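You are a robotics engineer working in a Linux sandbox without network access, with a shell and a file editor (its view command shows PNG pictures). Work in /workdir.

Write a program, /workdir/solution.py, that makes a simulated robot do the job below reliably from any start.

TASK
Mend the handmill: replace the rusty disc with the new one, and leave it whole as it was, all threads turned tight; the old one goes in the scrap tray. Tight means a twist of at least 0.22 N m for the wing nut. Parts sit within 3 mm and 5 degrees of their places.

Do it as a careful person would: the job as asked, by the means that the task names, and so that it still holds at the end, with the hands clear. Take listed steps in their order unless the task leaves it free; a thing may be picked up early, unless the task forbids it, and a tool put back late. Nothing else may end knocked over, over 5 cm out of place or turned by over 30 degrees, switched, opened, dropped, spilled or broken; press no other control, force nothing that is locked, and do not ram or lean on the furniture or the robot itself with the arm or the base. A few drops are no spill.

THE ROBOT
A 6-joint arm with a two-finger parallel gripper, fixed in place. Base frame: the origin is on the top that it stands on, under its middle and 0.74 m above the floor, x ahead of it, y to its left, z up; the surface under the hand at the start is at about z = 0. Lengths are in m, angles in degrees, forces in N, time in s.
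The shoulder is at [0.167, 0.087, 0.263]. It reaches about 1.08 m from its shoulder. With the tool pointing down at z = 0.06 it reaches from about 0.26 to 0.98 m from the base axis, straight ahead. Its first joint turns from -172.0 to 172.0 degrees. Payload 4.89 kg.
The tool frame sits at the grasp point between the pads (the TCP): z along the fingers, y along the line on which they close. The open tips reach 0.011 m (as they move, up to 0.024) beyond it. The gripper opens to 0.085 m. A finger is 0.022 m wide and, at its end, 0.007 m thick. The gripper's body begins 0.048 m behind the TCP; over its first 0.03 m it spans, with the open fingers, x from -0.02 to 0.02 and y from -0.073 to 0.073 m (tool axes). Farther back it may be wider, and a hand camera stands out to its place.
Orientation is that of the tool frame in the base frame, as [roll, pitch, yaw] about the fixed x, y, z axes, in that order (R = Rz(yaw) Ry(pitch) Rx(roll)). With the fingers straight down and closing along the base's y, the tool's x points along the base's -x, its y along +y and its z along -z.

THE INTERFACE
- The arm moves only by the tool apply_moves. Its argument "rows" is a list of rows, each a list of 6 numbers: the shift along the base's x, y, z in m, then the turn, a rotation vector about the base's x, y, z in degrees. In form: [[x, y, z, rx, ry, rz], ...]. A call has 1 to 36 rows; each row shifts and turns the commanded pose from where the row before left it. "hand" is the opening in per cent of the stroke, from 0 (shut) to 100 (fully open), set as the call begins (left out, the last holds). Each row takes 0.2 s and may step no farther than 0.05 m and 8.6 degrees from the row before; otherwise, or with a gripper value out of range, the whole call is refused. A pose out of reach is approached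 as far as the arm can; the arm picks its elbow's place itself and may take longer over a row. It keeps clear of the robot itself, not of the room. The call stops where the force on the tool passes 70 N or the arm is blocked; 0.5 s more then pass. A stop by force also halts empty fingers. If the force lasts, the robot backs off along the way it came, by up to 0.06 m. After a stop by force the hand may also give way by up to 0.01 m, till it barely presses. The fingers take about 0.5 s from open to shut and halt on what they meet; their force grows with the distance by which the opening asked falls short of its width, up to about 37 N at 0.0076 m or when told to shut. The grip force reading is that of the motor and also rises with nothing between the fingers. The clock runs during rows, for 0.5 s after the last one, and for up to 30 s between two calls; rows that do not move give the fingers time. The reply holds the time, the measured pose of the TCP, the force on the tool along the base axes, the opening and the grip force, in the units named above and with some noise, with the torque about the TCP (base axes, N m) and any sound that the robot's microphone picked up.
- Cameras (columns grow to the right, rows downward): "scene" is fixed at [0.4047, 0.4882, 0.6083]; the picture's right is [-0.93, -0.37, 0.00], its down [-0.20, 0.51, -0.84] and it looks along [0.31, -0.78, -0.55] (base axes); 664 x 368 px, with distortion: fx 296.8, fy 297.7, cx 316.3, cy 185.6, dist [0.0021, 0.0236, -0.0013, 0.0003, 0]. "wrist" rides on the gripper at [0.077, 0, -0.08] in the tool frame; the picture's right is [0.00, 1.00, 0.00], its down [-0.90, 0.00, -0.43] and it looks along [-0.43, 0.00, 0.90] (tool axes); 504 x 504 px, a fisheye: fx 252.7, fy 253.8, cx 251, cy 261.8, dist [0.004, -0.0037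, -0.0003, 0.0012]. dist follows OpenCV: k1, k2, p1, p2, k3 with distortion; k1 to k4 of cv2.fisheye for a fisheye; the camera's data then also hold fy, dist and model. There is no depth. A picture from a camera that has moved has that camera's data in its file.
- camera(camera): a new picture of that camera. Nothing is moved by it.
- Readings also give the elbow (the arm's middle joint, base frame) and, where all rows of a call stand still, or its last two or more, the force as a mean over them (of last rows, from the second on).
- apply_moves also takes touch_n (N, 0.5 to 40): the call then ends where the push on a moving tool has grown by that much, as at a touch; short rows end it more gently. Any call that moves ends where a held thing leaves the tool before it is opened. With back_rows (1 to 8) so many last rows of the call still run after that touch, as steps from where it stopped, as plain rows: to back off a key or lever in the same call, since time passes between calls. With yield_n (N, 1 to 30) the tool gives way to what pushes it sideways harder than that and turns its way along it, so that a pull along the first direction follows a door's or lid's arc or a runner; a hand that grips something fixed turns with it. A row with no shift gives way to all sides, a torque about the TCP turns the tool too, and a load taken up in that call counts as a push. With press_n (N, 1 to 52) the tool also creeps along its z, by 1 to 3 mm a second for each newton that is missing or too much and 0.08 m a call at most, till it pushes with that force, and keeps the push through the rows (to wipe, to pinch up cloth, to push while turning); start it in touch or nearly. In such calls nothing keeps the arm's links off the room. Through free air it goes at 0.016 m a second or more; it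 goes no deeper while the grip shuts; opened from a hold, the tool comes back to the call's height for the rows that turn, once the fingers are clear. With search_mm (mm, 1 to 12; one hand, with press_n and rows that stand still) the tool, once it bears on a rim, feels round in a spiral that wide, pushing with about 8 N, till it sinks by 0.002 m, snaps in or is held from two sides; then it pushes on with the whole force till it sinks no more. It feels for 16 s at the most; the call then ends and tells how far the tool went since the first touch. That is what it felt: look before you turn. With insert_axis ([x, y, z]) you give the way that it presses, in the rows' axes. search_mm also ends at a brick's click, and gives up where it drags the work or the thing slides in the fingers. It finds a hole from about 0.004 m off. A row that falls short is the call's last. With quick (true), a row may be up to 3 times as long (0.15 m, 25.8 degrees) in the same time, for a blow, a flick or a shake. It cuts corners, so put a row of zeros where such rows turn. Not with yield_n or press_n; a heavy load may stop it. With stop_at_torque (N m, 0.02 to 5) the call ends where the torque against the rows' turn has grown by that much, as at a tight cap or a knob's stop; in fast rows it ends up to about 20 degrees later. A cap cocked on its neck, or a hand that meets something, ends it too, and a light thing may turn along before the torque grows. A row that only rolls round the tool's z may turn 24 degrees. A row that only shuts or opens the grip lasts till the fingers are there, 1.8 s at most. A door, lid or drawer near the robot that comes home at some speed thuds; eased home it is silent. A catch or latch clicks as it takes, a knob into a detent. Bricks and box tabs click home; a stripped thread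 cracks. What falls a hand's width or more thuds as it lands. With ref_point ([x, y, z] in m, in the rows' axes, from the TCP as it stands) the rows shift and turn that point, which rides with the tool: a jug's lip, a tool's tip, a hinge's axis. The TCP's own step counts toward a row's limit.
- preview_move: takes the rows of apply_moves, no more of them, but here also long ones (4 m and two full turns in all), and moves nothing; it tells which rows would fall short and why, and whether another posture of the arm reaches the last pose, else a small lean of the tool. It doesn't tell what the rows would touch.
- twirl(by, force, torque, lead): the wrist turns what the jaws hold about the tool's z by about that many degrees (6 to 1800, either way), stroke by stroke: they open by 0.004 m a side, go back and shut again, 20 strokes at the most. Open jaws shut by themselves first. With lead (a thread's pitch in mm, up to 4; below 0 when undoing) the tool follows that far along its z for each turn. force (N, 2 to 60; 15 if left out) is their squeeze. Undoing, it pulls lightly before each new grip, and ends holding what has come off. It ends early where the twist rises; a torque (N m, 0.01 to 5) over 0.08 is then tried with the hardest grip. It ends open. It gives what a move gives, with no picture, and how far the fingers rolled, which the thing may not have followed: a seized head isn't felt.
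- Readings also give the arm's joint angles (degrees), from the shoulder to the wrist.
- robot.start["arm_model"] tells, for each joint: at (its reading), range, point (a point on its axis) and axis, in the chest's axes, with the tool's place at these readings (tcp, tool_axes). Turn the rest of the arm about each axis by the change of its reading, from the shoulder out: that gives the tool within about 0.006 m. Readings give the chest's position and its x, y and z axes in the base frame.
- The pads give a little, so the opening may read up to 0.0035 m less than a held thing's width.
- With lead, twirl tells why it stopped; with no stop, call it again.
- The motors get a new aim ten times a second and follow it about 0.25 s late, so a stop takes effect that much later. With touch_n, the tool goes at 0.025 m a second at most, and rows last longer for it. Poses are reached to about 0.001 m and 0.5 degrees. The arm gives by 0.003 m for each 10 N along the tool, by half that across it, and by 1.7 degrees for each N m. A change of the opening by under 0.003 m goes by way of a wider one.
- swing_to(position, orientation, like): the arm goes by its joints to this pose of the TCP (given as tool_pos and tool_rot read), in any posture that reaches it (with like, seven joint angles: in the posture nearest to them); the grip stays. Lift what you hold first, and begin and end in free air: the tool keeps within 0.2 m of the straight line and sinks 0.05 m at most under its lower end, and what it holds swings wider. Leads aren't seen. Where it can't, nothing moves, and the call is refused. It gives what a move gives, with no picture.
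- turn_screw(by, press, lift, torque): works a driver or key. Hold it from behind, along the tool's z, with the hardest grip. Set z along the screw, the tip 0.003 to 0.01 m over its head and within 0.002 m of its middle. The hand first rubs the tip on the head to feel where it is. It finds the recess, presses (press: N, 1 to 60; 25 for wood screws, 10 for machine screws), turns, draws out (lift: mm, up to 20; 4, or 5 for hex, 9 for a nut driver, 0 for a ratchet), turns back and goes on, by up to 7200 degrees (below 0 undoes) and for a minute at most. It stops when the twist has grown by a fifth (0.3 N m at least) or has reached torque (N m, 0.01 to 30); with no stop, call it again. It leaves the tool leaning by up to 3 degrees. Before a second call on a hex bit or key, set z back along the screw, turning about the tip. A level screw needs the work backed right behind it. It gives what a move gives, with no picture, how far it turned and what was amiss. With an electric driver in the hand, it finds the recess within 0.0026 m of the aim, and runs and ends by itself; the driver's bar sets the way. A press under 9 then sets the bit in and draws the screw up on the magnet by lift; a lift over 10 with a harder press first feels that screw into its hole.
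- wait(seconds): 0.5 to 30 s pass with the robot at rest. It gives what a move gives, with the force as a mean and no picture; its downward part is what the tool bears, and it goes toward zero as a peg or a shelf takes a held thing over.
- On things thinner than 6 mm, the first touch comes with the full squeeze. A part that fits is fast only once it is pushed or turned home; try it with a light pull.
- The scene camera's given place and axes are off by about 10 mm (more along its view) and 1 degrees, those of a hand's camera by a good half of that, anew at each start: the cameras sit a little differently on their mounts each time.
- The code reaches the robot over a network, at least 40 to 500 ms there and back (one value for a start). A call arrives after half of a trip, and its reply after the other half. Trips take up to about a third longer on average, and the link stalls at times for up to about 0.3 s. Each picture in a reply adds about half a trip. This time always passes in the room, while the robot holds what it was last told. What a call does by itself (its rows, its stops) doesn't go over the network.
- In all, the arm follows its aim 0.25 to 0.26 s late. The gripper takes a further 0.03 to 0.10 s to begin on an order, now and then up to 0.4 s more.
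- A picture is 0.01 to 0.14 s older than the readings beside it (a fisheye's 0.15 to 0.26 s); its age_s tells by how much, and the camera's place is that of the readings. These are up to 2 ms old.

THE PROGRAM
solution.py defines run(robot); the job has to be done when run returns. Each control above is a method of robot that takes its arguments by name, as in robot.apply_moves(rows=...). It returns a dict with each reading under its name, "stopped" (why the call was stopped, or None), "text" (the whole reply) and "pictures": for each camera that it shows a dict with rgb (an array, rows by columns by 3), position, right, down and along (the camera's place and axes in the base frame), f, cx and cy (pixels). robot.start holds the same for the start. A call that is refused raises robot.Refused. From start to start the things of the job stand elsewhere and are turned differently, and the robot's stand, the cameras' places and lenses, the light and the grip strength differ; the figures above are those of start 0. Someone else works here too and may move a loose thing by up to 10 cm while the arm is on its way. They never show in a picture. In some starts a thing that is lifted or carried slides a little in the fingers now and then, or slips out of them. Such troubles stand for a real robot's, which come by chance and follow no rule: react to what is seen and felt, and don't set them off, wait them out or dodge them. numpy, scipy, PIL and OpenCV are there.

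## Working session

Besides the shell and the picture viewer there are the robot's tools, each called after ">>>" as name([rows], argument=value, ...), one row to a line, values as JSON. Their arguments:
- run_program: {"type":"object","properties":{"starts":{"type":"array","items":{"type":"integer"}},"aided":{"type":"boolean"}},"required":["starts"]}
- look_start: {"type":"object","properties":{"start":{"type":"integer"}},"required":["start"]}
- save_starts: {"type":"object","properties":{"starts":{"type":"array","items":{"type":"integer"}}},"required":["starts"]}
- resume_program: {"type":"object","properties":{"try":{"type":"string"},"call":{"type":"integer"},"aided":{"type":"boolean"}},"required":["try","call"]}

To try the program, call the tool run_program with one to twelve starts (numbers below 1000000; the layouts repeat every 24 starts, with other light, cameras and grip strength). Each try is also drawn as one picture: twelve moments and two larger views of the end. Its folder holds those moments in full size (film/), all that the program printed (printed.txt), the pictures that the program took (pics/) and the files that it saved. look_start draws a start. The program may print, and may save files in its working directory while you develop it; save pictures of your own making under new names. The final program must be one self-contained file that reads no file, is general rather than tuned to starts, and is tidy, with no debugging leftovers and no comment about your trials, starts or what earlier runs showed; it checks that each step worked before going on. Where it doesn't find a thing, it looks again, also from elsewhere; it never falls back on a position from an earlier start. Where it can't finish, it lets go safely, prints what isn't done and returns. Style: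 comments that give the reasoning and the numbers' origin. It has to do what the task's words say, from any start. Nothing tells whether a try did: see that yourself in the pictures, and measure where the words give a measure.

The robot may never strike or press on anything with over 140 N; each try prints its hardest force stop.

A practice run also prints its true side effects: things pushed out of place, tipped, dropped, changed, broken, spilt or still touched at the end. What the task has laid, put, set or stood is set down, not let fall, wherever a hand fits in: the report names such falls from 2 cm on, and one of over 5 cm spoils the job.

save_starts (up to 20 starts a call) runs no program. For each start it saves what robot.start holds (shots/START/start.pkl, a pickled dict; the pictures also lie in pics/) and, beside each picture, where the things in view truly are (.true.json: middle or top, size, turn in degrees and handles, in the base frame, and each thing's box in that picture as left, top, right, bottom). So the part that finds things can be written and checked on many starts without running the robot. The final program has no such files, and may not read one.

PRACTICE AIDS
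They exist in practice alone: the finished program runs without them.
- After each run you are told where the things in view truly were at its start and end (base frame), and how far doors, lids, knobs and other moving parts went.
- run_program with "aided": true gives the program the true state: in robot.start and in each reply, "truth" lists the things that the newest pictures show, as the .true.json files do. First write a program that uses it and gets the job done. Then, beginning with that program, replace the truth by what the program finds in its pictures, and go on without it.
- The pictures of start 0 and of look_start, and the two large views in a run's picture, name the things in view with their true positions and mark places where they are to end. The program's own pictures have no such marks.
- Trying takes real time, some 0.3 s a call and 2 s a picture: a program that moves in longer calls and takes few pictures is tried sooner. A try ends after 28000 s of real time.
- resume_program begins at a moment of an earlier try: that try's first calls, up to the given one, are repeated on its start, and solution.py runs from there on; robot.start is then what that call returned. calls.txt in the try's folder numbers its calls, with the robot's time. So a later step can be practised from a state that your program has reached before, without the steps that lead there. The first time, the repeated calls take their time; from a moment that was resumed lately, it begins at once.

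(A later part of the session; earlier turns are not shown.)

>>> run_program(starts=[0,2,3,5,6,7,8,10,11,14,17,22], aided=true)

```text
start 0: the program ran to its end; ended at 648 s after 421 calls; force stops 0; side effects: none; picture: runs/022_start0/film.png
truly, at the start (base frame, m): handmill body middle [0.326, -0.073, 0.07], turned -172.0 degrees; new disc middle [0.732, 0.078, 0.023], turned 100.0 degrees; mill yoke middle [0.325, -0.064, 0.117], turned -172.0 degrees; wing nut middle [0.388, -0.054, 0.14], turned -172.0 degrees; wing nut middle [0.261, -0.073, 0.14], turned -172.0 degrees; rusty disc middle [0.325, -0.064, 0.099], turned -172.0 degrees; scrap tray top [0.109, -0.283, 0.004], turned -164.0 degrees; mill leaflet middle [0.314, -0.506, 0.133], turned -136.0 degrees
truly, at the end (base frame, m): handmill body middle [0.357, -0.082, 0.07], turned -175.0 degrees; new disc middle [0.356, -0.073, 0.099], turned 95.0 degrees; mill yoke middle [0.356, -0.073, 0.117], turned -175.0 degrees; wing nut middle [0.577, 0.036, 0.022], turned -118.0 degrees; wing nut middle [0.593, 0.15, 0.022], turned -99.0 degrees; rusty disc middle [0.108, -0.283, 0.017], turned 150.0 degrees; scrap tray top [0.109, -0.283, 0.004], turned -164.0 degrees; mill parts board middle [0.669, 0.076, 0.005], turned -113.0 degrees
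Stopped, as the yoke would not go where it should. Not done: put the yoke back, screw a wing nut tight, screw a wing nut tight, leave the mill whole in its place.
t 647.5 calls 421

start 2: the program ran to its end; ended at 548 s after 393 calls; force stops 0; side effects: none; picture: runs/022_start2/film.png
truly, at the start (base frame, m): handmill body middle [0.164, 0.495, 0.07], turned 45.0 degrees; new disc middle [0.041, 0.358, 0.013], turned 9.0 degrees; mill yoke middle [0.171, 0.488, 0.117], turned 45.0 degrees; wing nut middle [0.126, 0.443, 0.14], turned 45.0 degrees; wing nut middle [0.217, 0.533, 0.14], turned 45.0 degrees; rusty disc middle [0.171, 0.488, 0.099], turned 45.0 degrees; scrap tray top [0.333, 0.689, 0.004], turned 18.0 degrees; scrap tray middle [0.333, 0.689, 0.014], turned 18.0 degrees
truly, at the end (base frame, m): handmill body middle [0.164, 0.495, 0.07], turned 45.0 degrees; new disc middle [0.17, 0.488, 0.099], turned 44.0 degrees; mill yoke middle [0.172, 0.487, 0.117], turned 45.0 degrees; wing nut middle [0.413, 0.525, 0.012], turned 122.0 degrees; wing nut middle [0.377, 0.355, 0.012], turned 104.0 degrees; rusty disc middle [0.334, 0.69, 0.017], turned 60.0 degrees; scrap tray top [0.333, 0.689, 0.004], turned 18.0 degrees; scrap tray middle [0.333, 0.689, 0.014], turned 18.0 degrees
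Stopped, as the yoke would not go where it should. Not done: put the yoke back, screw a wing nut tight, screw a wing nut tight, leave the mill whole in its place.
t 548.2 calls 393

start 3: the program ran to its end; ended at 646 s after 429 calls; force stops 0; side effects: none; picture: runs/022_start3/film.png
truly, at the start (base frame, m): handmill body middle [0.275, -0.312, 0.07], turned -92.0 degrees; new disc middle [0.403, -0.05, 0.023], turned -170.0 degrees; mill yoke middle [0.265, -0.312, 0.117], turned -92.0 degrees; wing nut middle [0.268, -0.248, 0.14], turned -92.0 degrees; wing nut middle [0.262, -0.376, 0.14], turned -92.0 degrees; rusty disc middle [0.265, -0.312, 0.099], turned -92.0 degrees; scrap tray top [0.219, -0.594, 0.004], turned -61.0 degrees; scrap tray middle [0.219, -0.594, 0.014], turned -61.0 degrees
truly, at the end (base frame, m): handmill body middle [0.274, -0.312, 0.07], turned -92.0 degrees; new disc middle [0.265, -0.312, 0.099], turned 177.0 degrees; mill yoke middle [0.265, -0.312, 0.117], turned -92.0 degrees; wing nut middle [0.472, -0.181, 0.012], turned 24.0 degrees; wing nut middle [0.395, -0.519, 0.012], turned 1.0 degrees; rusty disc middle [0.221, -0.592, 0.017], turned 60.0 degrees; scrap tray top [0.219, -0.594, 0.004], turned -61.0 degrees; scrap tray middle [0.219, -0.594, 0.014], turned -61.0 degrees; mill leaflet middle [0.568, -0.525, 0.133], turned -94.0 degrees; mill parts board middle [0.294, -0.02, 0.005], turned -83.0 degrees
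Stopped, as the yoke would not go where it should. Not done: put the yoke back, screw a wing nut tight, screw a wing nut tight, leave the mill whole in its place.
t 646.0 calls 429

start 5: the program ran to its end; ended at 588 s after 423 calls; force stops 0; side effects: none; picture: runs/022_start5/film.png
truly, at the start (base frame, m): handmill body middle [0.342, 0.011, 0.07], turned -165.0 degrees; new disc middle [0.558, 0.185, 0.022], turned -28.0 degrees; mill yoke middle [0.339, 0.02, 0.117], turned -165.0 degrees; wing nut middle [0.401, 0.037, 0.14], turned -165.0 degrees; wing nut middle [0.277, 0.004, 0.14], turned -165.0 degrees; rusty disc middle [0.339, 0.02, 0.099], turned -165.0 degrees; scrap tray top [0.214, -0.245, 0.004], turned -144.0 degrees
truly, at the end (base frame, m): handmill body middle [0.369, 0.013, 0.07], turned -168.0 degrees; new disc middle [0.367, 0.022, 0.099], turned -78.0 degrees; mill yoke middle [0.368, 0.024, 0.117], turned -168.0 degrees; wing nut middle [0.486, 0.31, 0.022], turned -77.0 degrees; wing nut middle [0.608, 0.321, 0.022], turned -98.0 degrees; rusty disc middle [0.213, -0.245, 0.017], turned 120.0 degrees; scrap tray top [0.214, -0.245, 0.004], turned -144.0 degrees; mill parts board middle [0.608, 0.32, 0.005], turned -125.0 degrees
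Stopped, as the yoke would not go where it should. Not done: put the yoke back, screw a wing nut tight, screw a wing nut tight, leave the mill whole in its place.
t 588.1 calls 423

start 6: the program ran to its end; ended at 823 s after 446 calls; force stops 0; side effects: none; picture: runs/022_start6/film.png
truly, at the start (base frame, m): handmill body middle [0.307, 0.162, 0.07], turned -127.0 degrees; new disc middle [0.37, 0.434, 0.023], turned 79.0 degrees; mill yoke middle [0.299, 0.168, 0.117], turned -127.0 degrees; wing nut middle [0.338, 0.219, 0.14], turned -127.0 degrees; wing nut middle [0.261, 0.116, 0.14], turned -127.0 degrees; rusty disc middle [0.299, 0.168, 0.099], turned -127.0 degrees; scrap tray top [0.283, -0.161, 0.004], turned -99.0 degrees; mill parts board middle [0.229, 0.496, 0.005], turned -97.0 degrees
truly, at the end (base frame, m): handmill body middle [0.316, 0.171, 0.07], turned -129.0 degrees; new disc middle [0.308, 0.177, 0.099], turned 51.0 degrees; mill yoke middle [0.309, 0.178, 0.117], turned -129.0 degrees; wing nut middle [0.23, 0.421, 0.022], turned -58.0 degrees; wing nut middle [0.27, 0.537, 0.022], turned -51.0 degrees; rusty disc middle [0.301, -0.162, 0.017], turned 150.0 degrees; scrap tray top [0.283, -0.161, 0.004], turned -99.0 degrees; mill parts board middle [0.229, 0.496, 0.005], turned -97.0 degrees; mill leaflet middle [0.578, -0.105, 0.133], turned -91.0 degrees
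Stopped, as the yoke would not go where it should. Not done: put the yoke back, screw a wing nut tight, screw a wing nut tight, leave the mill whole in its place.
t 822.9 calls 446

start 7: the program ran to its end; ended at 674 s after 397 calls; force stops 0; side effects: none; picture: runs/022_start7/film.png
truly, at the start (base frame, m): handmill body middle [0.49, -0.143, 0.07], turned -39.0 degrees; new disc middle [0.429, 0.105, 0.021], turned 102.0 degrees; mill yoke middle [0.484, -0.151, 0.117], turned -39.0 degrees; wing nut middle [0.434, -0.111, 0.14], turned -39.0 degrees; wing nut middle [0.534, -0.191, 0.14], turned -39.0 degrees; rusty disc middle [0.484, -0.151, 0.099], turned -39.0 degrees; scrap tray top [0.714, -0.36, 0.004], turned -65.0 degrees; mill parts board middle [0.33, 0.229, 0.005], turned -25.0 degrees
truly, at the end (base frame, m): handmill body middle [0.489, -0.143, 0.07], turned -39.0 degrees; new disc middle [0.483, -0.151, 0.099], turned 51.0 degrees; mill yoke middle [0.484, -0.152, 0.117], turned -39.0 degrees; wing nut middle [0.434, -0.392, 0.012], turned -1.0 degrees; wing nut middle [0.305, -0.321, 0.012], turned -43.0 degrees; rusty disc middle [0.713, -0.36, 0.017], turned -30.0 degrees; scrap tray top [0.714, -0.36, 0.004], turned -65.0 degrees; mill leaflet middle [0.851, -0.107, 0.133], turned -37.0 degrees; scrap tray middle [0.714, -0.36, 0.014], turned -65.0 degrees
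Stopped, as the yoke would not go where it should. Not done: put the yoke back, screw a wing nut tight, screw a wing nut tight, leave the mill whole in its place.
t 674.0 calls 397

start 8: the program ran to its end; ended at 481 s after 274 calls; force stops 0; side effects: none; picture: runs/022_start8/film.png
truly, at the start (base frame, m): handmill body middle [0.359, -0.212, 0.07], turned 142.0 degrees; new disc middle [0.771, -0.344, 0.023], turned -100.0 degrees; mill yoke middle [0.365, -0.204, 0.117], turned 142.0 degrees; wing nut middle [0.415, -0.244, 0.14], turned 142.0 degrees; wing nut middle [0.314, -0.165, 0.14], turned 142.0 degrees; rusty disc middle [0.365, -0.204, 0.099], turned 142.0 degrees; scrap tray top [0.071, -0.278, 0.004], turned -170.0 degrees
truly, at the end (base frame, m): handmill body middle [0.358, -0.212, 0.07], turned 142.0 degrees; new disc middle [0.771, -0.344, 0.023], turned -100.0 degrees; mill yoke middle [0.466, -0.481, 0.039], turned 140.0 degrees; wing nut middle [0.631, -0.21, 0.022], turned -134.0 degrees; wing nut middle [0.737, -0.161, 0.022], turned -140.0 degrees; rusty disc middle [0.101, -0.291, 0.017], turned -120.0 degrees; scrap tray top [0.071, -0.278, 0.004], turned -170.0 degrees; mill leaflet middle [0.059, -0.55, 0.133], turned 174.0 degrees; scrap tray middle [0.071, -0.278, 0.014], turned -170.0 degrees
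Stopped, as the rusty disc would not go where it should. Not done: scrap the rusty disc, fit the new disc, put the yoke back, screw a wing nut tight, screw a wing nut tight, leave the mill whole in its place.
t 480.9 calls 274

start 10: the program ran to its end; ended at 571 s after 402 calls; force stops 0; side effects: none; picture: runs/022_start10/film.png
truly, at the start (base frame, m): handmill body middle [0.371, -0.292, 0.07], turned -158.0 degrees; new disc middle [0.669, -0.317, 0.023], turned 24.0 degrees; mill yoke middle [0.367, -0.283, 0.117], turned -158.0 degrees; wing nut middle [0.426, -0.26, 0.14], turned -158.0 degrees; wing nut middle [0.307, -0.307, 0.14], turned -158.0 degrees; rusty disc middle [0.367, -0.283, 0.099], turned -158.0 degrees; scrap tray top [0.116, -0.284, 0.004], turned -165.0 degrees
truly, at the end (base frame, m): handmill body middle [0.37, -0.292, 0.07], turned -159.0 degrees; new disc middle [0.366, -0.283, 0.099], turned 22.0 degrees; mill yoke middle [0.367, -0.282, 0.117], turned 22.0 degrees; wing nut middle [0.657, -0.184, 0.022], turned -140.0 degrees; wing nut middle [0.476, -0.503, 0.012], turned 4.0 degrees; rusty disc middle [0.115, -0.281, 0.017], turned 155.0 degrees; scrap tray top [0.116, -0.284, 0.004], turned -165.0 degrees; scrap tray middle [0.116, -0.284, 0.014], turned -165.0 degrees
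Stopped, as the yoke would not go where it should. Not done: put the yoke back, screw a wing nut tight, screw a wing nut tight, leave the mill whole in its place.
t 570.5 calls 402

start 11: the program ran to its end; ended at 403 s after 261 calls; force stops 0; side effects: none; picture: runs/022_start11/film.png
truly, at the start (base frame, m): handmill body middle [0.41, 0.21, 0.07], turned 27.0 degrees; new disc middle [0.072, 0.412, 0.023], turned -52.0 degrees; mill yoke middle [0.414, 0.201, 0.117], turned 27.0 degrees; wing nut middle [0.357, 0.173, 0.14], turned 27.0 degrees; wing nut middle [0.472, 0.23, 0.14], turned 27.0 degrees; rusty disc middle [0.414, 0.201, 0.099], turned 27.0 degrees; scrap tray top [0.674, 0.231, 0.004], turned 17.0 degrees; mill parts board middle [0.084, 0.36, 0.005], turned -9.0 degrees
truly, at the end (base frame, m): handmill body middle [0.409, 0.21, 0.07], turned 26.0 degrees; new disc middle [0.072, 0.412, 0.023], turned -52.0 degrees; mill yoke middle [0.773, 0.042, 0.039], turned 20.0 degrees; wing nut middle [0.308, 0.423, 0.012], turned 123.0 degrees; wing nut middle [0.608, 0.052, 0.012], turned 61.0 degrees; rusty disc middle [0.674, 0.232, 0.017], turned 30.0 degrees; scrap tray top [0.674, 0.231, 0.004], turned 17.0 degrees; scrap tray middle [0.674, 0.231, 0.014], turned 17.0 degrees; mill leaflet middle [0.709, 0.516, 0.133], turned -10.0 degrees
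Stopped, as the rusty disc cannot be found. Not done: scrap the rusty disc, fit the new disc, put the yoke back, screw a wing nut tight, screw a wing nut tight, leave the mill whole in its place.
t 403.2 calls 261

start 14: the program ran to its end; ended at 547 s after 382 calls; force stops 0; side effects: none; picture: runs/022_start14/film.png
truly, at the start (base frame, m): handmill body middle [0.268, -0.346, 0.07], turned -70.0 degrees; new disc middle [0.427, -0.024, 0.023], turned 69.0 degrees; mill yoke middle [0.258, -0.349, 0.117], turned -70.0 degrees; wing nut middle [0.236, -0.289, 0.14], turned -70.0 degrees; wing nut middle [0.28, -0.41, 0.14], turned -70.0 degrees; rusty disc middle [0.258, -0.349, 0.099], turned -70.0 degrees; scrap tray top [0.212, -0.625, 0.004], turned -73.0 degrees
truly, at the end (base frame, m): handmill body middle [0.268, -0.346, 0.07], turned -70.0 degrees; new disc middle [0.258, -0.349, 0.099], turned 21.0 degrees; mill yoke middle [0.448, -0.03, 0.049], turned 160.0 degrees; wing nut middle [0.479, -0.242, 0.012], turned 21.0 degrees; wing nut middle [0.388, -0.557, 0.012], turned 4.0 degrees; rusty disc middle [0.212, -0.625, 0.017], turned -90.0 degrees; scrap tray top [0.212, -0.625, 0.004], turned -73.0 degrees; mill parts board middle [0.402, -0.002, 0.005], turned -98.0 degrees
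Stopped, as the yoke would not go where it should. Not done: put the yoke back, screw a wing nut tight, screw a wing nut tight, leave the mill whole in its place.
t 546.6 calls 382

start 17: the program ran to its end; ended at 580 s after 401 calls; force stops 0; side effects: none; picture: runs/022_start17/film.png
truly, at the start (base frame, m): handmill body middle [0.375, -0.295, 0.07], turned 171.0 degrees; new disc middle [0.663, -0.384, 0.023], turned -149.0 degrees; mill yoke middle [0.376, -0.285, 0.117], turned 171.0 degrees; wing nut middle [0.44, -0.296, 0.14], turned 171.0 degrees; wing nut middle [0.313, -0.275, 0.14], turned 171.0 degrees; rusty disc middle [0.376, -0.285, 0.099], turned 171.0 degrees; scrap tray top [0.12, -0.267, 0.004], turned 159.0 degrees; mill parts board middle [0.706, -0.254, 0.005], turned -169.0 degrees
truly, at the end (base frame, m): handmill body middle [0.374, -0.294, 0.07], turned 170.0 degrees; new disc middle [0.375, -0.284, 0.099], turned 170.0 degrees; mill yoke middle [0.375, -0.285, 0.117], turned 170.0 degrees; wing nut middle [0.623, -0.24, 0.022], turned -134.0 degrees; wing nut middle [0.703, -0.156, 0.022], turned -138.0 degrees; rusty disc middle [0.113, -0.284, 0.017], turned 90.0 degrees; scrap tray top [0.12, -0.267, 0.004], turned 159.0 degrees; scrap tray middle [0.12, -0.267, 0.014], turned 159.0 degrees; mill leaflet middle [0.156, -0.571, 0.133], turned 176.0 degrees; mill parts board middle [0.706, -0.254, 0.005], turned -169.0 degrees
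Stopped, as the yoke would not go where it should. Not done: put the yoke back, screw a wing nut tight, screw a wing nut tight, leave the mill whole in its place.
t 579.9 calls 401

start 22: the program ran to its end; ended at 661 s after 400 calls; force stops 0; side effects: none; picture: runs/022_start22/film.png
truly, at the start (base frame, m): handmill body middle [0.327, -0.312, 0.07], turned 165.0 degrees; new disc middle [0.672, -0.25, 0.023], turned -137.0 degrees; mill yoke middle [0.33, -0.302, 0.117], turned 165.0 degrees; wing nut middle [0.392, -0.319, 0.14], turned 165.0 degrees; wing nut middle [0.268, -0.286, 0.14], turned 165.0 degrees; rusty disc middle [0.33, -0.302, 0.099], turned 165.0 degrees; scrap tray top [0.085, -0.289, 0.004], turned 171.0 degrees; mill leaflet middle [0.083, -0.574, 0.133], turned 178.0 degrees; scrap tray middle [0.085, -0.289, 0.014], turned 171.0 degrees
truly, at the end (base frame, m): handmill body middle [0.327, -0.311, 0.07], turned 165.0 degrees; new disc middle [0.33, -0.302, 0.099], turned -105.0 degrees; mill yoke middle [0.331, -0.302, 0.117], turned 165.0 degrees; wing nut middle [0.577, -0.163, 0.022], turned -139.0 degrees; wing nut middle [0.507, -0.472, 0.012], turned -160.0 degrees; rusty disc middle [0.086, -0.288, 0.017], turned 60.0 degrees; scrap tray top [0.085, -0.289, 0.004], turned 171.0 degrees; scrap tray middle [0.085, -0.289, 0.014], turned 171.0 degrees; mill leaflet middle [0.083, -0.574, 0.133], turned 178.0 degrees
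Stopped, as the yoke would not go where it should. Not done: put the yoke back, screw a wing nut tight, screw a wing nut tight, leave the mill whole in its place.
t 660.5 calls 400
```

```bash
cd /workdir; ls; ls runs | tail -30; wc -l dev/p*.py dev/dbg.py; cat dev/mk.sh
```

```text
dev
pics
runs
shots
solution.py
start0
013_start1
013_start10
013_start3
013_start6
014_start6
015_start1
016_start0
016_start1
016_start10
016_start3
017_start0
017_start3
018_start0
019_start1
020_start1
021_start0
021_start5
021_start6
022_start0
022_start10
022_start11
022_start14
022_start17
022_start2
022_start22
022_start3
022_start5
022_start6
022_start7
022_start8
  281 dev/p1.py
  153 dev/p2.py
  188 dev/p3.py
  178 dev/p3_old.py
  608 dev/p4.py
  481 dev/p4_old.py
   70 dev/dbg.py
 1959 total
cd /workdir/dev; cat p1.py p2.py p3.py p4.py > sol.py
if [ "$1" = final ]; then cp sol.py ../solution.py; else cat sol.py dbg.py > ../solution.py; fi
python3 -m pyflakes sol.py 2>/dev/null; python3 -c "import ast;ast.parse(open('/workdir/solution.py').read())"
```

```bash
cd /workdir; cat dev/p4.py
```

```text
# ---------------------------------------------------------------- the job

TRIES = 6
PITCH = 0.00125   # M8
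NUT_FREE = 0.136  # height of a nut's foot where its thread begins, 6.4 turns over its seat
TIGHT = 0.5       # N m: the 0.22 asked for, with ample room for the noise of the reading
FORK = 0.022      # at this gap the nut's hub is free and the fingers' edges bear on its wings,
FORK_LAG = 37     # which then trail the tool by so many degrees;
FORK_LEAD = 15    # the fingers are put in so far round toward that
HOME = 0.004      # a part in the hand that rests less high over its seat than this is in
NUT_REACH = 0.24  # nearer to the base axis the hand cannot roll freely over a nut
MILL_CUES = [(steel, WHOLE_MILL), (rust, [(DISC, DISC_SEAT)])]


class Part:
    """A loose part: how it looks, how it is held and where it was last seen."""

    def __init__(self, name, solids, colour, cell, width, hold, period):
        self.name, self.solids, self.colour, self.cell = name, solids, colour, cell
        self.width = width    # between the fingers, which close along the part's x
        self.hold = hold      # of the tool point over its foot: the tips just clear what is below
        self.period = period  # the turn after which it looks the same
        self.seat = None      # its pose in the mill's frame, while it is on the mill
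        self.pose = None      # its pose in the room otherwise
        self.leads = []       # more places to look, after it has slipped

    def grips(self):
        """The tool poses, in the part's frame, in which it can be held; leaning ones reach nearer."""
        return [pointing_down((self.hold + 0.0025 * (lean != 0)) * UP, 90 + yaw)
                * Pose((0, 0, 0.015)) * Pose(R=turn('y', lean)) * Pose((0, 0, -0.015))
                for yaw in range(0, 360, self.period) for lean in (0, -15, 15)]


class Job:
    def __init__(self, robot):
        self.robot, self.arm = robot, Arm(robot)
        self.fix = np.zeros(6)
        self.mill = self.tray = None
        self.nuts = [Part('wing nut', NUT, steel, 0.0012, 0.042, 0.0255, 180) for _ in NUT_SEATS]
        self.yoke = Part('yoke', YOKE, steel, 0.002, 0.008, 0.085, 180)
        self.old = Part('rusty disc', DISC, rust, 0.002, 0.032, 0.034, 45)
        self.new = Part('new disc', DISC, steel, 0.002, 0.032, 0.034, 45)
        self.parts = [self.new, self.old, self.yoke, *self.nuts]
        for part, seat in zip(self.parts[1:], [DISC_SEAT, YOKE_SEAT, *NUT_SEATS]):
            part.seat = seat
        self.in_work = None
        self.held = Pose()        # the held part's pose in the tool's frame
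        self.drawn = np.zeros(3)  # how far the mill was drawn from its place

    # ---- getting about

    def clear(self, point):
        """The tool's safe height: over the mill's 0.152, else over the parked yoke's 0.088."""
        hang = max(0.025, self.held.t[2] if self.arm.width else 0)
        return hang + (0.1 if self.mill and apart(point, self.mill.t) > 0.28 else 0.17)

    def go(self, pose, **options):
        if not self.arm.travel(pose, self.clear, **options):
            raise Stuck('the arm cannot get to where it has to go')

    def awkward(self, pose):
        """A cost for a tool pose: too near something tall or the wrist's end, leaning, far to roll."""
        hand = pose([(0.11, 0, -0.08), (0, -0.075, -0.06), (0, 0.075, -0.06), (-0.05, 0, -0.08)])
        cells = (hand[:, 1::-1] - self.map[0, 0, 1::-1]) / 0.005
        room = ndimage.map_coordinates(self.clearance, cells.T, order=1)
        cost = np.maximum(0.05 - room, 0)[hand[:, 2] < 0.29].sum()
        cost += np.maximum(0.13 - apart(hand, self.mill.t), 0)[hand[:, 2] < 0.17].sum()
        cost += max(0.19 - apart(hand[0], self.arm.axis), 0) + 0.005 * (180 - pose.tilt)
        roll = self.arm.roll(pose)
        return cost + (abs(roll) > ROLL_LIMIT) + 2e-5 * abs(roll - self.arm.roll(self.arm.aim))

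    def best(self, poses, extra=lambda pose: 0):
        """The least awkward of some tool poses that the arm can reach."""
        for pose in sorted(poses, key=lambda pose: self.awkward(pose) + extra(pose)):
            if abs(self.arm.roll(pose)) < ROLL_LIMIT + 3 and self.arm.route(pose, self.clear):
                return pose
        raise Stuck('a place is out of reach')

    # ---- looking

    def picture(self):
        view = View(self.robot.camera(camera='wrist')['pictures']['wrist'], self.fix)
        view.hand = [(fingers(self.arm.gap), self.arm.tool)]
        return view

    def look_from(self, pose):
        self.arm.travel(pose, self.clear)  # a picture from short of there is of use too
        return self.picture()

    def look_round(self, centre, height, rolls=(-130, -45, 45, 130)):
        """Pictures to all sides from over a place."""
        point = self.arm.wide(Pose(np.r_[centre[:2], height])).t
        rolls = sorted(rolls, reverse=bool(self.arm.roll(self.arm.aim) > 0))
        return [self.look_from(self.arm.rolled(point, roll)) for roll in rolls]

    def look_at(self, target, height, sides=(-0.04, 0.04)):
        """Pictures from either side of a target, with the camera as nearly over it as may be."""
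        def cost(pose):
            return self.awkward(pose) + max(abs(pose.inv()(target)[0] - 0.065) - 0.025, 0)

        above = [self.arm.rolled(np.r_[target[:2], height], roll) for roll in range(-150, 151, 30)]
        options = [[self.arm.wide(pose * Pose((-0.06, side, 0))) for side in sides] for pose in above]
        poses = min(options, key=lambda poses: max(map(cost, poses)))
        return [self.look_from(pose) for pose in sorted(poses, key=lambda pose: apart(pose.t, self.arm.aim.t))]

    def assembly(self, without=None):
        """The mill with what is on it now, in its own frame."""
        return [(BODY, Pose())] + [(DULL_DISC if part is self.old else part.solids, part.seat)
                                   for part in self.parts if part.seat and part is not without]

    def lying_about(self, but):
        return [part for part in self.parts if part.pose and not part.seat and part is not but]

    def surroundings(self, part):
        """What may hide a part or stand behind it."""
        loose = [(other.solids, other.pose) for other in self.lying_about(part) if other is not self.old]
        return loose + [(solids, self.mill * seat) for solids, seat in self.assembly(part)]

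    def find_mill(self):
        """The mill is steel around a patch of rust. Any one picture may show it, to about 3 cm."""
        views = [View(picture) for picture in self.robot.start['pictures'].values()]
        for centre in (self.arm.tool.t, (0.42, 0), (0.35, 0.25), (0.35, -0.25), None):
            found = [spot([view], MILL_CUES, (0.35, 0, 0), 0.6, 0.006, range(0, 360, 10))[0] for view in views]
            score, pose = max(found, key=lambda pair: pair[0])
            if score > 0.32:  # the mill scores about 0.5, anything else in the room about 0.2
                return pose
            if centre is not None:
                views = self.look_round(centre, 0.36)
        raise Stuck('the mill is nowhere to be seen')

    def survey(self):
        """Calibrate the wrist camera and find the mill, the new disc, the tray and free places."""
        self.arm.open(STROKE)
        centre = self.find_mill().t
        views = self.look_round(centre, 0.33)
        self.mill = spot(views, MILL_CUES, centre, 0.15, 0.004, range(0, 360, 6))[0][1]
        # Views from other places and heights pin down what rolling alone leaves open.
        for x, height, rolls in ((0.12, 0.3, (-100, 100)), (-0.2, 0.27, (-120, 0, 120))):
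            views += self.look_round(self.mill((x, -0.03, 0)), height, rolls)
        self.fix, support = calibrate(views, self.mill.t)
        if support < 60:
            raise Stuck('the table shows too little grain to calibrate the camera')
        self.map_table(views)
        self.tray = spot(views, [(red, [(TRAY, Pose())])], self.mill.t, 0.6, 0.005, range(0, 180, 10))[0][1]
        self.new.pose = spot(views, [(steel, [(DISC, Pose())])], self.mill.t + 0.005 * UP, 0.6, 0.004)[0][1]

    def map_table(self, views):
        """Map the level places, on the parts board and the bare table, and what stands tall."""
        self.map = grid(self.mill.t, 0.7, 0.005)
        bare = ndimage.binary_closing(plan(views, table_wood, self.map) > 0.1, iterations=3)
        score, board = spot(views, [(board_wood, [(BOARD, Pose())])], self.mill((-0.4, 0, 0)),
                            0.3, 0.006, range(0, 180, 4))[0]
        on_board = (abs(board.inv()(self.map)[..., :2]) < (0.125, 0.145)).all(2) & (score > 0.55)
        self.floor = 0.01 * on_board
        self.flat = 0.005 * np.maximum(*map(ndimage.distance_transform_edt, (bare & ~on_board, on_board)))
        # Walls, leaflet and the robot's foot are grey and wide; what wasn't seen counts as tall.
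        grey = (plan(views, steel, self.map) >= 0) & (apart(self.map, self.mill.t) > 0.14)
        self.clearance = 0.005 * ndimage.distance_transform_edt(~ndimage.binary_opening(grey, np.ones((21, 21))))

    def locate_mill(self):
        """The mill stands loose, so it is measured again before each piece of work on it."""
        for height in (0.22, 0.26, 0.3):
            views, parts = self.look_at(self.mill.t + 0.1 * UP, height), self.assembly()
            pose, share = fit(views, parts, self.mill, (5, 5, 0, 0, 0, 3))
            if share < 0.5:
                guess = spot(views, [(steel, parts)], self.mill.t, 0.13, 0.003, self.mill.yaw + np.arange(-45, 46, 3))[0][1]
                pose, share = max((pose, share), fit(views, parts, guess, (5, 5, 0, 0, 0, 3)), key=lambda pair: pair[1])
            if share > 0.35:  # a false match has under 0.2
                moved, self.mill = apart(pose.t, self.mill.t), pose
                if moved < 0.03:
                    return views
        raise Stuck('the mill cannot be made out')

    def locate_tray(self):
        for height in (CRUISE, 0.3, 0.36):
            views = self.look_at(self.tray.t, height, (0,)) if height < 0.36 else self.look_round(self.mill.t, height)
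            score, pose = spot(views, [(red, [(TRAY, Pose())])], self.tray.t, 0.2, 0.003, range(0, 180, 5))[0]
            if score > 0.5:
                moved, self.tray = apart(pose.t, self.tray.t), pose
                if moved < 0.04:
                    return
        raise Stuck('the scrap tray cannot be found')

    def make_out(self, part, views, guess):
        """Refine a guess at a part. Rust shows no sharp outline, so it is matched by area."""
        if part is self.old:
            found = [spot(views, [(rust, [(DISC, Pose())])], guess.t + dz * UP, 0.012, 0.001)[0]
                     for dz in (-0.005, 0, 0.005, 0.01, 0.015)]
            return max(found, key=lambda pair: pair[0])[::-1]
        lean = 8 if part is self.new else 2
        pose, share = fit(views, [(part.solids, Pose())], guess, (4, 4, 6, lean, lean, 6), self.surroundings(part))
        if pose.tilt < 5:  # within the error of the fit, so it stands flat
            pose, share = fit(views, [(part.solids, Pose())], level(pose.t, pose.yaw), (2, 2, 3, 0, 0, 3),
                              self.surroundings(part), reaches=(3, 2))
        return (along_ribs(views, pose) if part is self.new else pose), share

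    def locate(self, part):
        """Find a loose part: where it was, else nearby, else by looking round from higher up."""
        cues, yaws = [(part.colour, [(part.solids, Pose())])], range(0, 180, 6) if part.period == 180 else (0,)
        leads, part.leads = part.leads + [part.pose], []
        centres = [part.pose.t, self.mill.t]
        for _ in range(2 * TRIES):
            if not leads and centres:
                views = self.look_round(centres.pop(0), 0.3)
                found = spot(views, cues, np.r_[self.arm.tool.t[:2], 0.005], 0.45, 1.5 * part.cell, yaws, 8)
                leads = [pose for score, pose in found if score > 0.3 and self.unclaimed(part, pose)][:3]
            if not leads:
                continue
            lead = leads.pop(0)
            views = self.look_at(lead.t, self.clear(lead.t) + part.hold / 4)
            found = spot(views, cues, lead.t, 0.13, part.cell, yaws, 3)
            for guess in [lead] * bool(lead.t[2] > 0.05) + [pose for score, pose in found if score > 0.3]:
                pose, share = self.make_out(part, views, guess)
                if share > 0.55 and self.unclaimed(part, pose):
                    if apart(pose.t, lead.t) < 0.03:
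                        part.pose = pose
                        return
                    leads.insert(0, pose)  # it has moved: look again from over it
                    break
        raise Stuck(f'the {part.name} cannot be found')

    def unclaimed(self, part, pose):
        """Whether a find is within reach and not one of the other parts."""
        others = [other.pose.t for other in self.lying_about(part)]
        return 0.2 < apart(pose.t, self.arm.axis) < 0.9 and all(apart(pose.t, t) > 0.03 for t in others)

    # ---- picking up and setting down

    def close_on(self, part, pose):
        """Grip a part that stands at pose; tells whether the fingers have it."""
        arm = self.arm
        goal = self.best([pose * grip for grip in part.grips()])
        self.go(raised(goal, 0.03), hand=opening(part.width + 0.018))
        if arm.feel_down(0.03, 5, 0.005):
            arm.shift(0.002 * UP)
        if arm.tool.t[2] > goal.t[2] + 0.007 or not arm.grip(part.width):
            self.let_go(part)
            return False
        self.held = Pose(arm.tool.inv()(pose.t) * (1, 0, 1), goal.R.T @ pose.R)  # the fingers centre and square it
        return True

    def let_go(self, part):
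        self.arm.open(part.width + 0.016)
        self.arm.shift(0.045 * UP)

    def take(self, part, pose):
        """Grip a part and lift it clear of its studs or its place; tells whether that worked."""
        if not self.close_on(part, pose):
            return False
        part.seat, part.pose = None, pose
        self.arm.shift((0.072 if part is self.yoke else 0.03) * UP, 0.008)
        return True

    def sits_well(self, part):
        """See how the part sits in the fingers; tells whether it is still square and deep in them."""
        if part is self.old:
            return True
        view, tool = self.picture(), self.arm.tool
        tries = [fit([view], [(part.solids, Pose())], raised(tool * self.held, -drop), (2, 0.5, 4, 0.5, 4, 0.3),
                     self.surroundings(part), tool.R, (8, 4, 2)) for drop in (0, 0.005, 0.01)]
        pose, share = max(tries, key=lambda pair: pair[1])
        change = (tool * self.held).inv() * pose
        if share < 0.5:
            return True
        square = change.tilt < 5 and apart(change.t, (0, 0)) < 0.0025
        if not square:
            self.held = tool.inv() * pose
        elif abs(change.t[2]) > 0.002:  # less is within the error of the fit
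            self.held = self.held * Pose(change.t * UP)
< truncated lines 272-303 >
...lf.best([level(place, yaw) * self.held.inv() for yaw in range(0, 360, 20)])):
                return True
            self.flat = np.minimum(self.flat, apart(self.map, place) - 0.06)  # something lies there
            self.arm.shift(0.06 * UP)
        raise Stuck(f'there is no place for the {part.name}')

    def scrap(self, part):
        """Lay the rusty disc in the tray, off centre or leaning if the middle is out of reach."""
        arm = self.arm
        for _ in range(TRIES):
            self.locate_tray()
            places = []
            for lean, x, y in itertools.product((0, 7, 14), (-0.026, 0, 0.026), (-0.016, 0, 0.016)):
                # The wrist finds most room outward and toward the front.
                way = turn('z', np.interp(arm.swing(self.tray.t), (-110, -90), (50, 0))) @ arm.outward(self.tray.t)
                places.append(Pose(self.tray((x, y, 0.004 + 0.045 * np.sin(np.radians(lean)))),
                                   Rot.from_rotvec(lean * np.cross(UP, way), degrees=True).as_matrix()))
            poses = [min((place * level((0, 0, 0), yaw) * self.held.inv() for yaw in range(0, 360, 30)), key=self.awkward)
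                     for place in places]
            if self.set_down(part, self.best(poses, lambda pose: apart(pose.t, self.tray.t))):
                self.locate_tray()
                self.locate(part)
                return bool((abs(self.tray.inv()(part.pose.t)) < (0.045, 0.035, 0.015)).all())
        raise Stuck('the rusty disc finds no rest in the tray')

    def move(self, part, put):
        """Fetch a part from wherever it is and put it; if it slips or doesn't take, begin again."""
        self.in_work = part
        for _ in range(TRIES):
            try:
                if part.seat or put in (self.fit_part, self.screw_on):
                    self.locate_mill()
                if self.fetch(part) and put(part):
                    return
                if self.arm.width:  # a new grip and a new look may do it
                    self.park(part)
            except Slipped:
                self.lose(part)
        raise Stuck(f'the {part.name} would not go where it should')

    def fetch(self, part):
        if not part.seat:
            self.locate(part)
            if part not in self.nuts or part.pose.t[2] < 0.12:
                return self.take(part, part.pose)
            part.seat = self.mill.inv() * level(np.r_[part.pose.t[:2], NUT_FREE], part.pose.yaw)  # back on its stud
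        return self.unscrew(part) if part in self.nuts else self.take(part, self.mill * part.seat)

    def lose(self, part):
        """A slip is noticed late, so the part lies somewhere between its last place and the hand."""
        self.arm.open(part.width + 0.018)
        if not part.seat:
            below = self.arm.tool * self.held
            part.leads = [part.pose, level(np.r_[(part.pose.t + below.t)[:2] / 2, 0.005], below.yaw)]
            part.pose = level(np.r_[below.t[:2], 0.005], below.yaw)

    # ---- the mill as a whole

    def slide_mill(self, shift):
        """Draw the mill along the table by its yoke, which the nuts hold fast."""
        arm, goal = self.arm, self.mill.t + shift
        for _ in range(TRIES):
            way = goal - self.mill.t
            if not 0.005 < np.linalg.norm(way) < 0.05:  # there, or someone else has given it a new place
                return
            if self.close_on(self.yoke, self.mill * YOKE_SEAT):
                arm.width, start = None, arm.tool.t
                arm.shift(0.004 * UP)  # takes some 12 N off the table, so it slides and doesn't tip
                arm.shift(way * (1 + 0.004 / np.linalg.norm(way)), 0.003, touch_n=30)  # the arm gives 4 mm
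                arm.shift(arm.tool.t - arm.aim.t)
                self.mill = Pose(self.mill.t + (arm.tool.t - start) * (1, 1, 0), self.mill.R)
                self.let_go(self.yoke)
            self.locate_mill()
        raise Stuck('the mill does not slide')

    def make_room(self):
        """A mill too near the base is drawn outward for the time of the work."""
        self.locate_mill()
        stud = min((self.mill(seat.t) for seat in NUT_SEATS), key=lambda point: apart(point, self.arm.axis))
        lack = NUT_REACH - apart(stud, self.arm.axis)
        if lack > 0:
            self.drawn = min(lack + 0.008, 0.045) * self.arm.outward(stud)
            self.slide_mill(self.drawn)

    # ---- the wing nuts

    def straddle(self, point, yaw, way):
        """Bring the open fingers down round a nut at this yaw of the tool, or half a turn from it,
        as far back as can be for turning that way (1 tightens). Tells whether they got there."""
        arm, back = self.arm, -way * ROLL_LIMIT
        roll = back + way * (way * (arm.roll(pointing_down(point, yaw)) - back) % 180)
        if np.linalg.norm(arm.tool.t - point) < 0.012:
            arm.open(0.056, [[*(point - arm.aim.t), 0, 0, 0]] + roll_rows(roll - arm.roll(arm.aim)))
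            return True
        self.go(raised(arm.rolled(point, roll), 0.03), hand=opening(0.058))
        return not arm.feel_down(0.03, 5, 0.005)

    def fork(self, stud, wings, way):
        """Put the fingers loosely to either side of a nut's wings, whose yaw is given.

        Like that they turn it by form, at any height and with over 1 N m, whereas a grip on the
        wings' tips slips from 0.3 N m on. Tells whether the fingers are in place.
        """
        arm = self.arm
        if not self.straddle(np.r_[stud[:2], NUT_SEATS[0].t[2] + 0.028], wings - FORK_LEAD * way, way):
            return False
        arm.do([STILL] * 3, hand=opening(FORK))
        if arm.gap > FORK + 0.004:
            arm.do([STILL] * 2)
        return arm.gap < FORK + 0.004

    def nut_on(self, nut):
        """The nut on its stud as the camera sees it, or None."""
        foot = self.mill(nut.seat.t)
        views, others = self.look_at(foot, 0.225), self.surroundings(nut)
        tries = [fit(views, [(NUT, Pose())], level(foot, self.mill.yaw + yaw), (1.5, 1.5, 3, 0, 0, 12), others,
                     reaches=(6, 3, 2)) for yaw in range(0, 180, 15)]
        pose, share = max(tries, key=lambda pair: pair[1])
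        return pose if share > 0.45 else None  # with the wings elsewhere it is under 0.3

    def unscrew(self, nut):
        """Turn a nut off its stud and lift it clear; tells whether the hand has it."""
        arm, pose = self.arm, self.nut_on(nut)
        if pose is None:
            return False
        foot, wings, empty = self.mill(nut.seat.t), pose.yaw, arm.weigh()
        if foot[2] < NUT_FREE - 0.0008:  # it may be tight
            if not self.fork(foot, wings, -1):
                self.let_go(nut)
                return False
            arm.do(roll_rows(-20, 5) + roll_rows(-130, 12), stop_at_torque=1.2)
            wings = arm.tool.yaw - FORK_LAG
        for _ in range(24):
            if not (self.straddle(foot + nut.hold * UP, wings + 90, -1) and arm.grip(nut.width)):
                self.let_go(nut)
                return False
            # As long as the thread holds, a pull of a few mm loads the arm by some 5 N.
            stroke = ROLL_LIMIT + arm.roll(arm.aim)
            arm.do(roll_rows(-stroke) + [[0, 0, 0.0025, 0, 0, 0]] + [STILL] * 3)
            wings = arm.tool.yaw + 90
            foot[:2] += 0.4 * (arm.tool.t + GIVE * (arm.force - empty) - foot)[:2]
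            foot[2] = min(foot[2] + PITCH * stroke / 360, NUT_FREE)
            nut.seat = self.mill.inv() * level(foot, wings)
            if arm.force[2] - empty[2] > -1.5:
                arm.shift(0.0025 * UP, still=3)
                if arm.force[2] - empty[2] > -1.5:
                    self.held = nut.grips()[0].inv()
                    nut.seat, nut.pose = None, level(foot, wings)
                    arm.shift(0.02 * UP, 0.005)
                    return True
        raise Stuck('a wing nut does not come off')

    def start_thread(self, nut, stud):
        """Set the held nut on a stud and give it most of a turn; tells whether the thread took."""
        arm = self.arm
        self.go(raised(arm.rolled(stud + nut.hold * UP, -ROLL_LIMIT), 0.024))
        if not self.sits_well(nut) or self.held.tilt < 176:
            return False
        empty = arm.weigh()
        arm.shift((stud - (arm.aim * self.held).t) * (1, 1, 0))
        if not arm.feel_down((arm.aim * self.held).t[2] - NUT_FREE + 0.005, 3, 0.003):
            return False
        arm.do([STILL] * 3, press_n=8, search_mm=3)
        if abs((arm.tool * self.held).t[2] - NUT_FREE) > 0.0045:
            return False
        if arm.do(roll_rows(ROLL_LIMIT - arm.roll(arm.aim), 15), press_n=5, stop_at_torque=0.2):
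            arm.do(roll_rows(-ROLL_LIMIT - arm.roll(arm.aim)))  # it binds, so it sits askew
        arm.shift(0.0045 * UP, still=3)
        return arm.force[2] - empty[2] < -2

    def run_down(self):
        """Turn the fork on to the wrist's end or till the nut is tight; tells whether it is.

        The torque can be read only just after a move, so once it rises the steps are small.
        """
        arm, idle = self.arm, np.inf  # steps since something resisted
        for _ in range(100):
            left = ROLL_LIMIT - arm.roll(arm.aim)
            if left < 3:
                break
            if idle < 12:
                arm.do(roll_rows(3))
                if arm.twist > TIGHT:
                    return True
                idle = 0 if arm.twist > 0.1 else idle + 1
            elif arm.do(roll_rows(left, 15), stop_at_torque=0.2):
                idle = 0
        return False

    def screw_on(self, nut):
        """Screw the held nut on; tells whether it is tight, and all the way down."""
        arm, seat = self.arm, NUT_SEATS[self.nuts.index(nut)]
        stud = np.r_[self.mill(seat.t)[:2], NUT_FREE]
        if not self.start_thread(nut, stud) and not arm.shift(0.02 * UP, 0.005, touch_n=8):
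            return False
        stud[:2] = (stud + arm.tool.t)[:2] / 2
        wings, tight = arm.tool.yaw + 90, False
        height = NUT_FREE - PITCH * (ROLL_LIMIT + arm.roll(arm.tool)) / 360
        while not tight and height > seat.t[2] - 0.003 and self.fork(stud, wings, 1):
            contact = arm.roll(arm.tool) + FORK_LAG - FORK_LEAD
            tight = self.run_down()
            wings = arm.tool.yaw + FORK_LAG
            height -= PITCH * max(arm.roll(arm.tool) - contact, 30) / 360
        nut.seat = at_least(level(seat.t, wings - self.mill.yaw), height)
        self.let_go(nut)
        return tight and height < seat.t[2] + 0.001

    # ---- yoke and disc

    def sink(self, goal, depth, search):
        """Lower the held part toward the tool pose goal; how far over that it comes to rest."""
        arm, over = self.arm, raised(goal, depth + 0.006)
        arm.do(arm.path([at_least(arm.aim, over.t[2]), over]))
        if not arm.feel_down(depth + 0.012, 4, 0.003):
            return np.inf
        if search and arm.tool.t[2] > goal.t[2] + HOME:
            arm.do([STILL] * 3, press_n=8, search_mm=3, insert_axis=[0, 0, -1])
            arm.feel_down(depth, 4, 0.003)
        return arm.tool.t[2] - goal.t[2]

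    def excess(self, part):
        """Feel the top of a part on the mill: how much higher it is than it should be."""
        arm, gap = self.arm, max(part.width - 0.016, 0)
        top = max(solid.corners[:, 2].max() for solid in part.solids)
        touch = self.mill(part.seat.t) + (top + fingertips(gap)) * UP
        self.go(raised(arm.rolled(touch, arm.roll(arm.aim)), 0.02), hand=opening(gap))
        arm.feel_down(0.028, 3, 0.003)
        excess = arm.tool.t[2] - touch[2]
        arm.shift(0.03 * UP)
        return excess

    def fit_part(self, part):
        """Put the disc on its arbor or the yoke on its studs; tells whether it is home."""
        arm = self.arm
        seat, depth = (YOKE_SEAT, 0.066) if part is self.yoke else (DISC_SEAT, 0.018)

        def goals():
            return [self.mill * seat * level((0, 0, 0), yaw) * self.held.inv() for yaw in range(0, 360, part.period)]

        self.go(raised(self.best(goals()), depth + 0.014))
        if not self.sits_well(part):
            return False
        # The ribs leave open whether the disc's square hole is in line or 45 degrees off.
        # In line it sinks deeper, even if it catches on the arbor's edge.
        ways = sorted(goals(), key=lambda goal: abs(arm.roll(goal) - arm.roll(arm.aim)))
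        ways = [ways[0], self.best(ways[1:3])] if part is self.new else ways[:1]
        rests = {}
        for goal in ways:
            rests[goal] = self.sink(goal, depth, False)
            if rests[goal] < HOME:
                break
        else:
            if not any(self.sink(goal, depth, True) < HOME for goal in sorted(ways, key=rests.get)):
                arm.shift((depth + 0.01) * UP, 0.008)
                return False
        part.seat = seat
        self.let_go(part)
        excess = self.excess(part)
        if abs(excess) > 0.0025:
            part.seat = raised(seat, excess) if excess > 0 else None
        return part.seat is seat

    # ---- from start to end

    def put_back(self):
        """Return the mill to its place and see that it is whole."""
        self.locate_mill()
        self.slide_mill(-self.drawn)
        if not all(self.nut_on(nut) for nut in self.nuts):
            raise Stuck('a wing nut is not seen on its stud')

    def withdraw(self):
        """Set down whatever is still held and take the hand clear."""
        arm = self.arm
        try:
            if arm.width and not self.in_work.seat:
                self.park(self.in_work)
        except (Stuck, Slipped):
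            arm.width = None
            arm.feel_down(arm.tool.t[2])
        arm.open(min(arm.gap + 0.016, STROKE))
        arm.do(arm.path([at_least(arm.aim, 0.2), arm.wide(at_least(arm.aim, 0.3))]))

    def mend(self):
        steps = [('find the things', self.survey),
                 ('make room for the hand', self.make_room),
                 *(('take a wing nut off', self.move, nut, self.park) for nut in self.nuts),
                 ('take the yoke off', self.move, self.yoke, self.park),
                 ('scrap the rusty disc', self.move, self.old, self.scrap),
                 ('fit the new disc', self.move, self.new, self.fit_part),
                 ('put the yoke back', self.move, self.yoke, self.fit_part),
                 *(('screw a wing nut tight', self.move, nut, self.screw_on) for nut in self.nuts),
                 ('leave the mill whole in its place', self.put_back)]
        for done, (_, step, *arguments) in enumerate(steps):
            try:
                step(*arguments)
            except (Stuck, self.robot.Refused) as reason:
                print(f'Stopped, as {reason}. Not done: ' + ', '.join(name for name, *_ in steps[done:]) + '.')
                break
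        else:
            print('The mill is mended.')
        self.withdraw()


def run(robot):
    Job(robot).mend()
```

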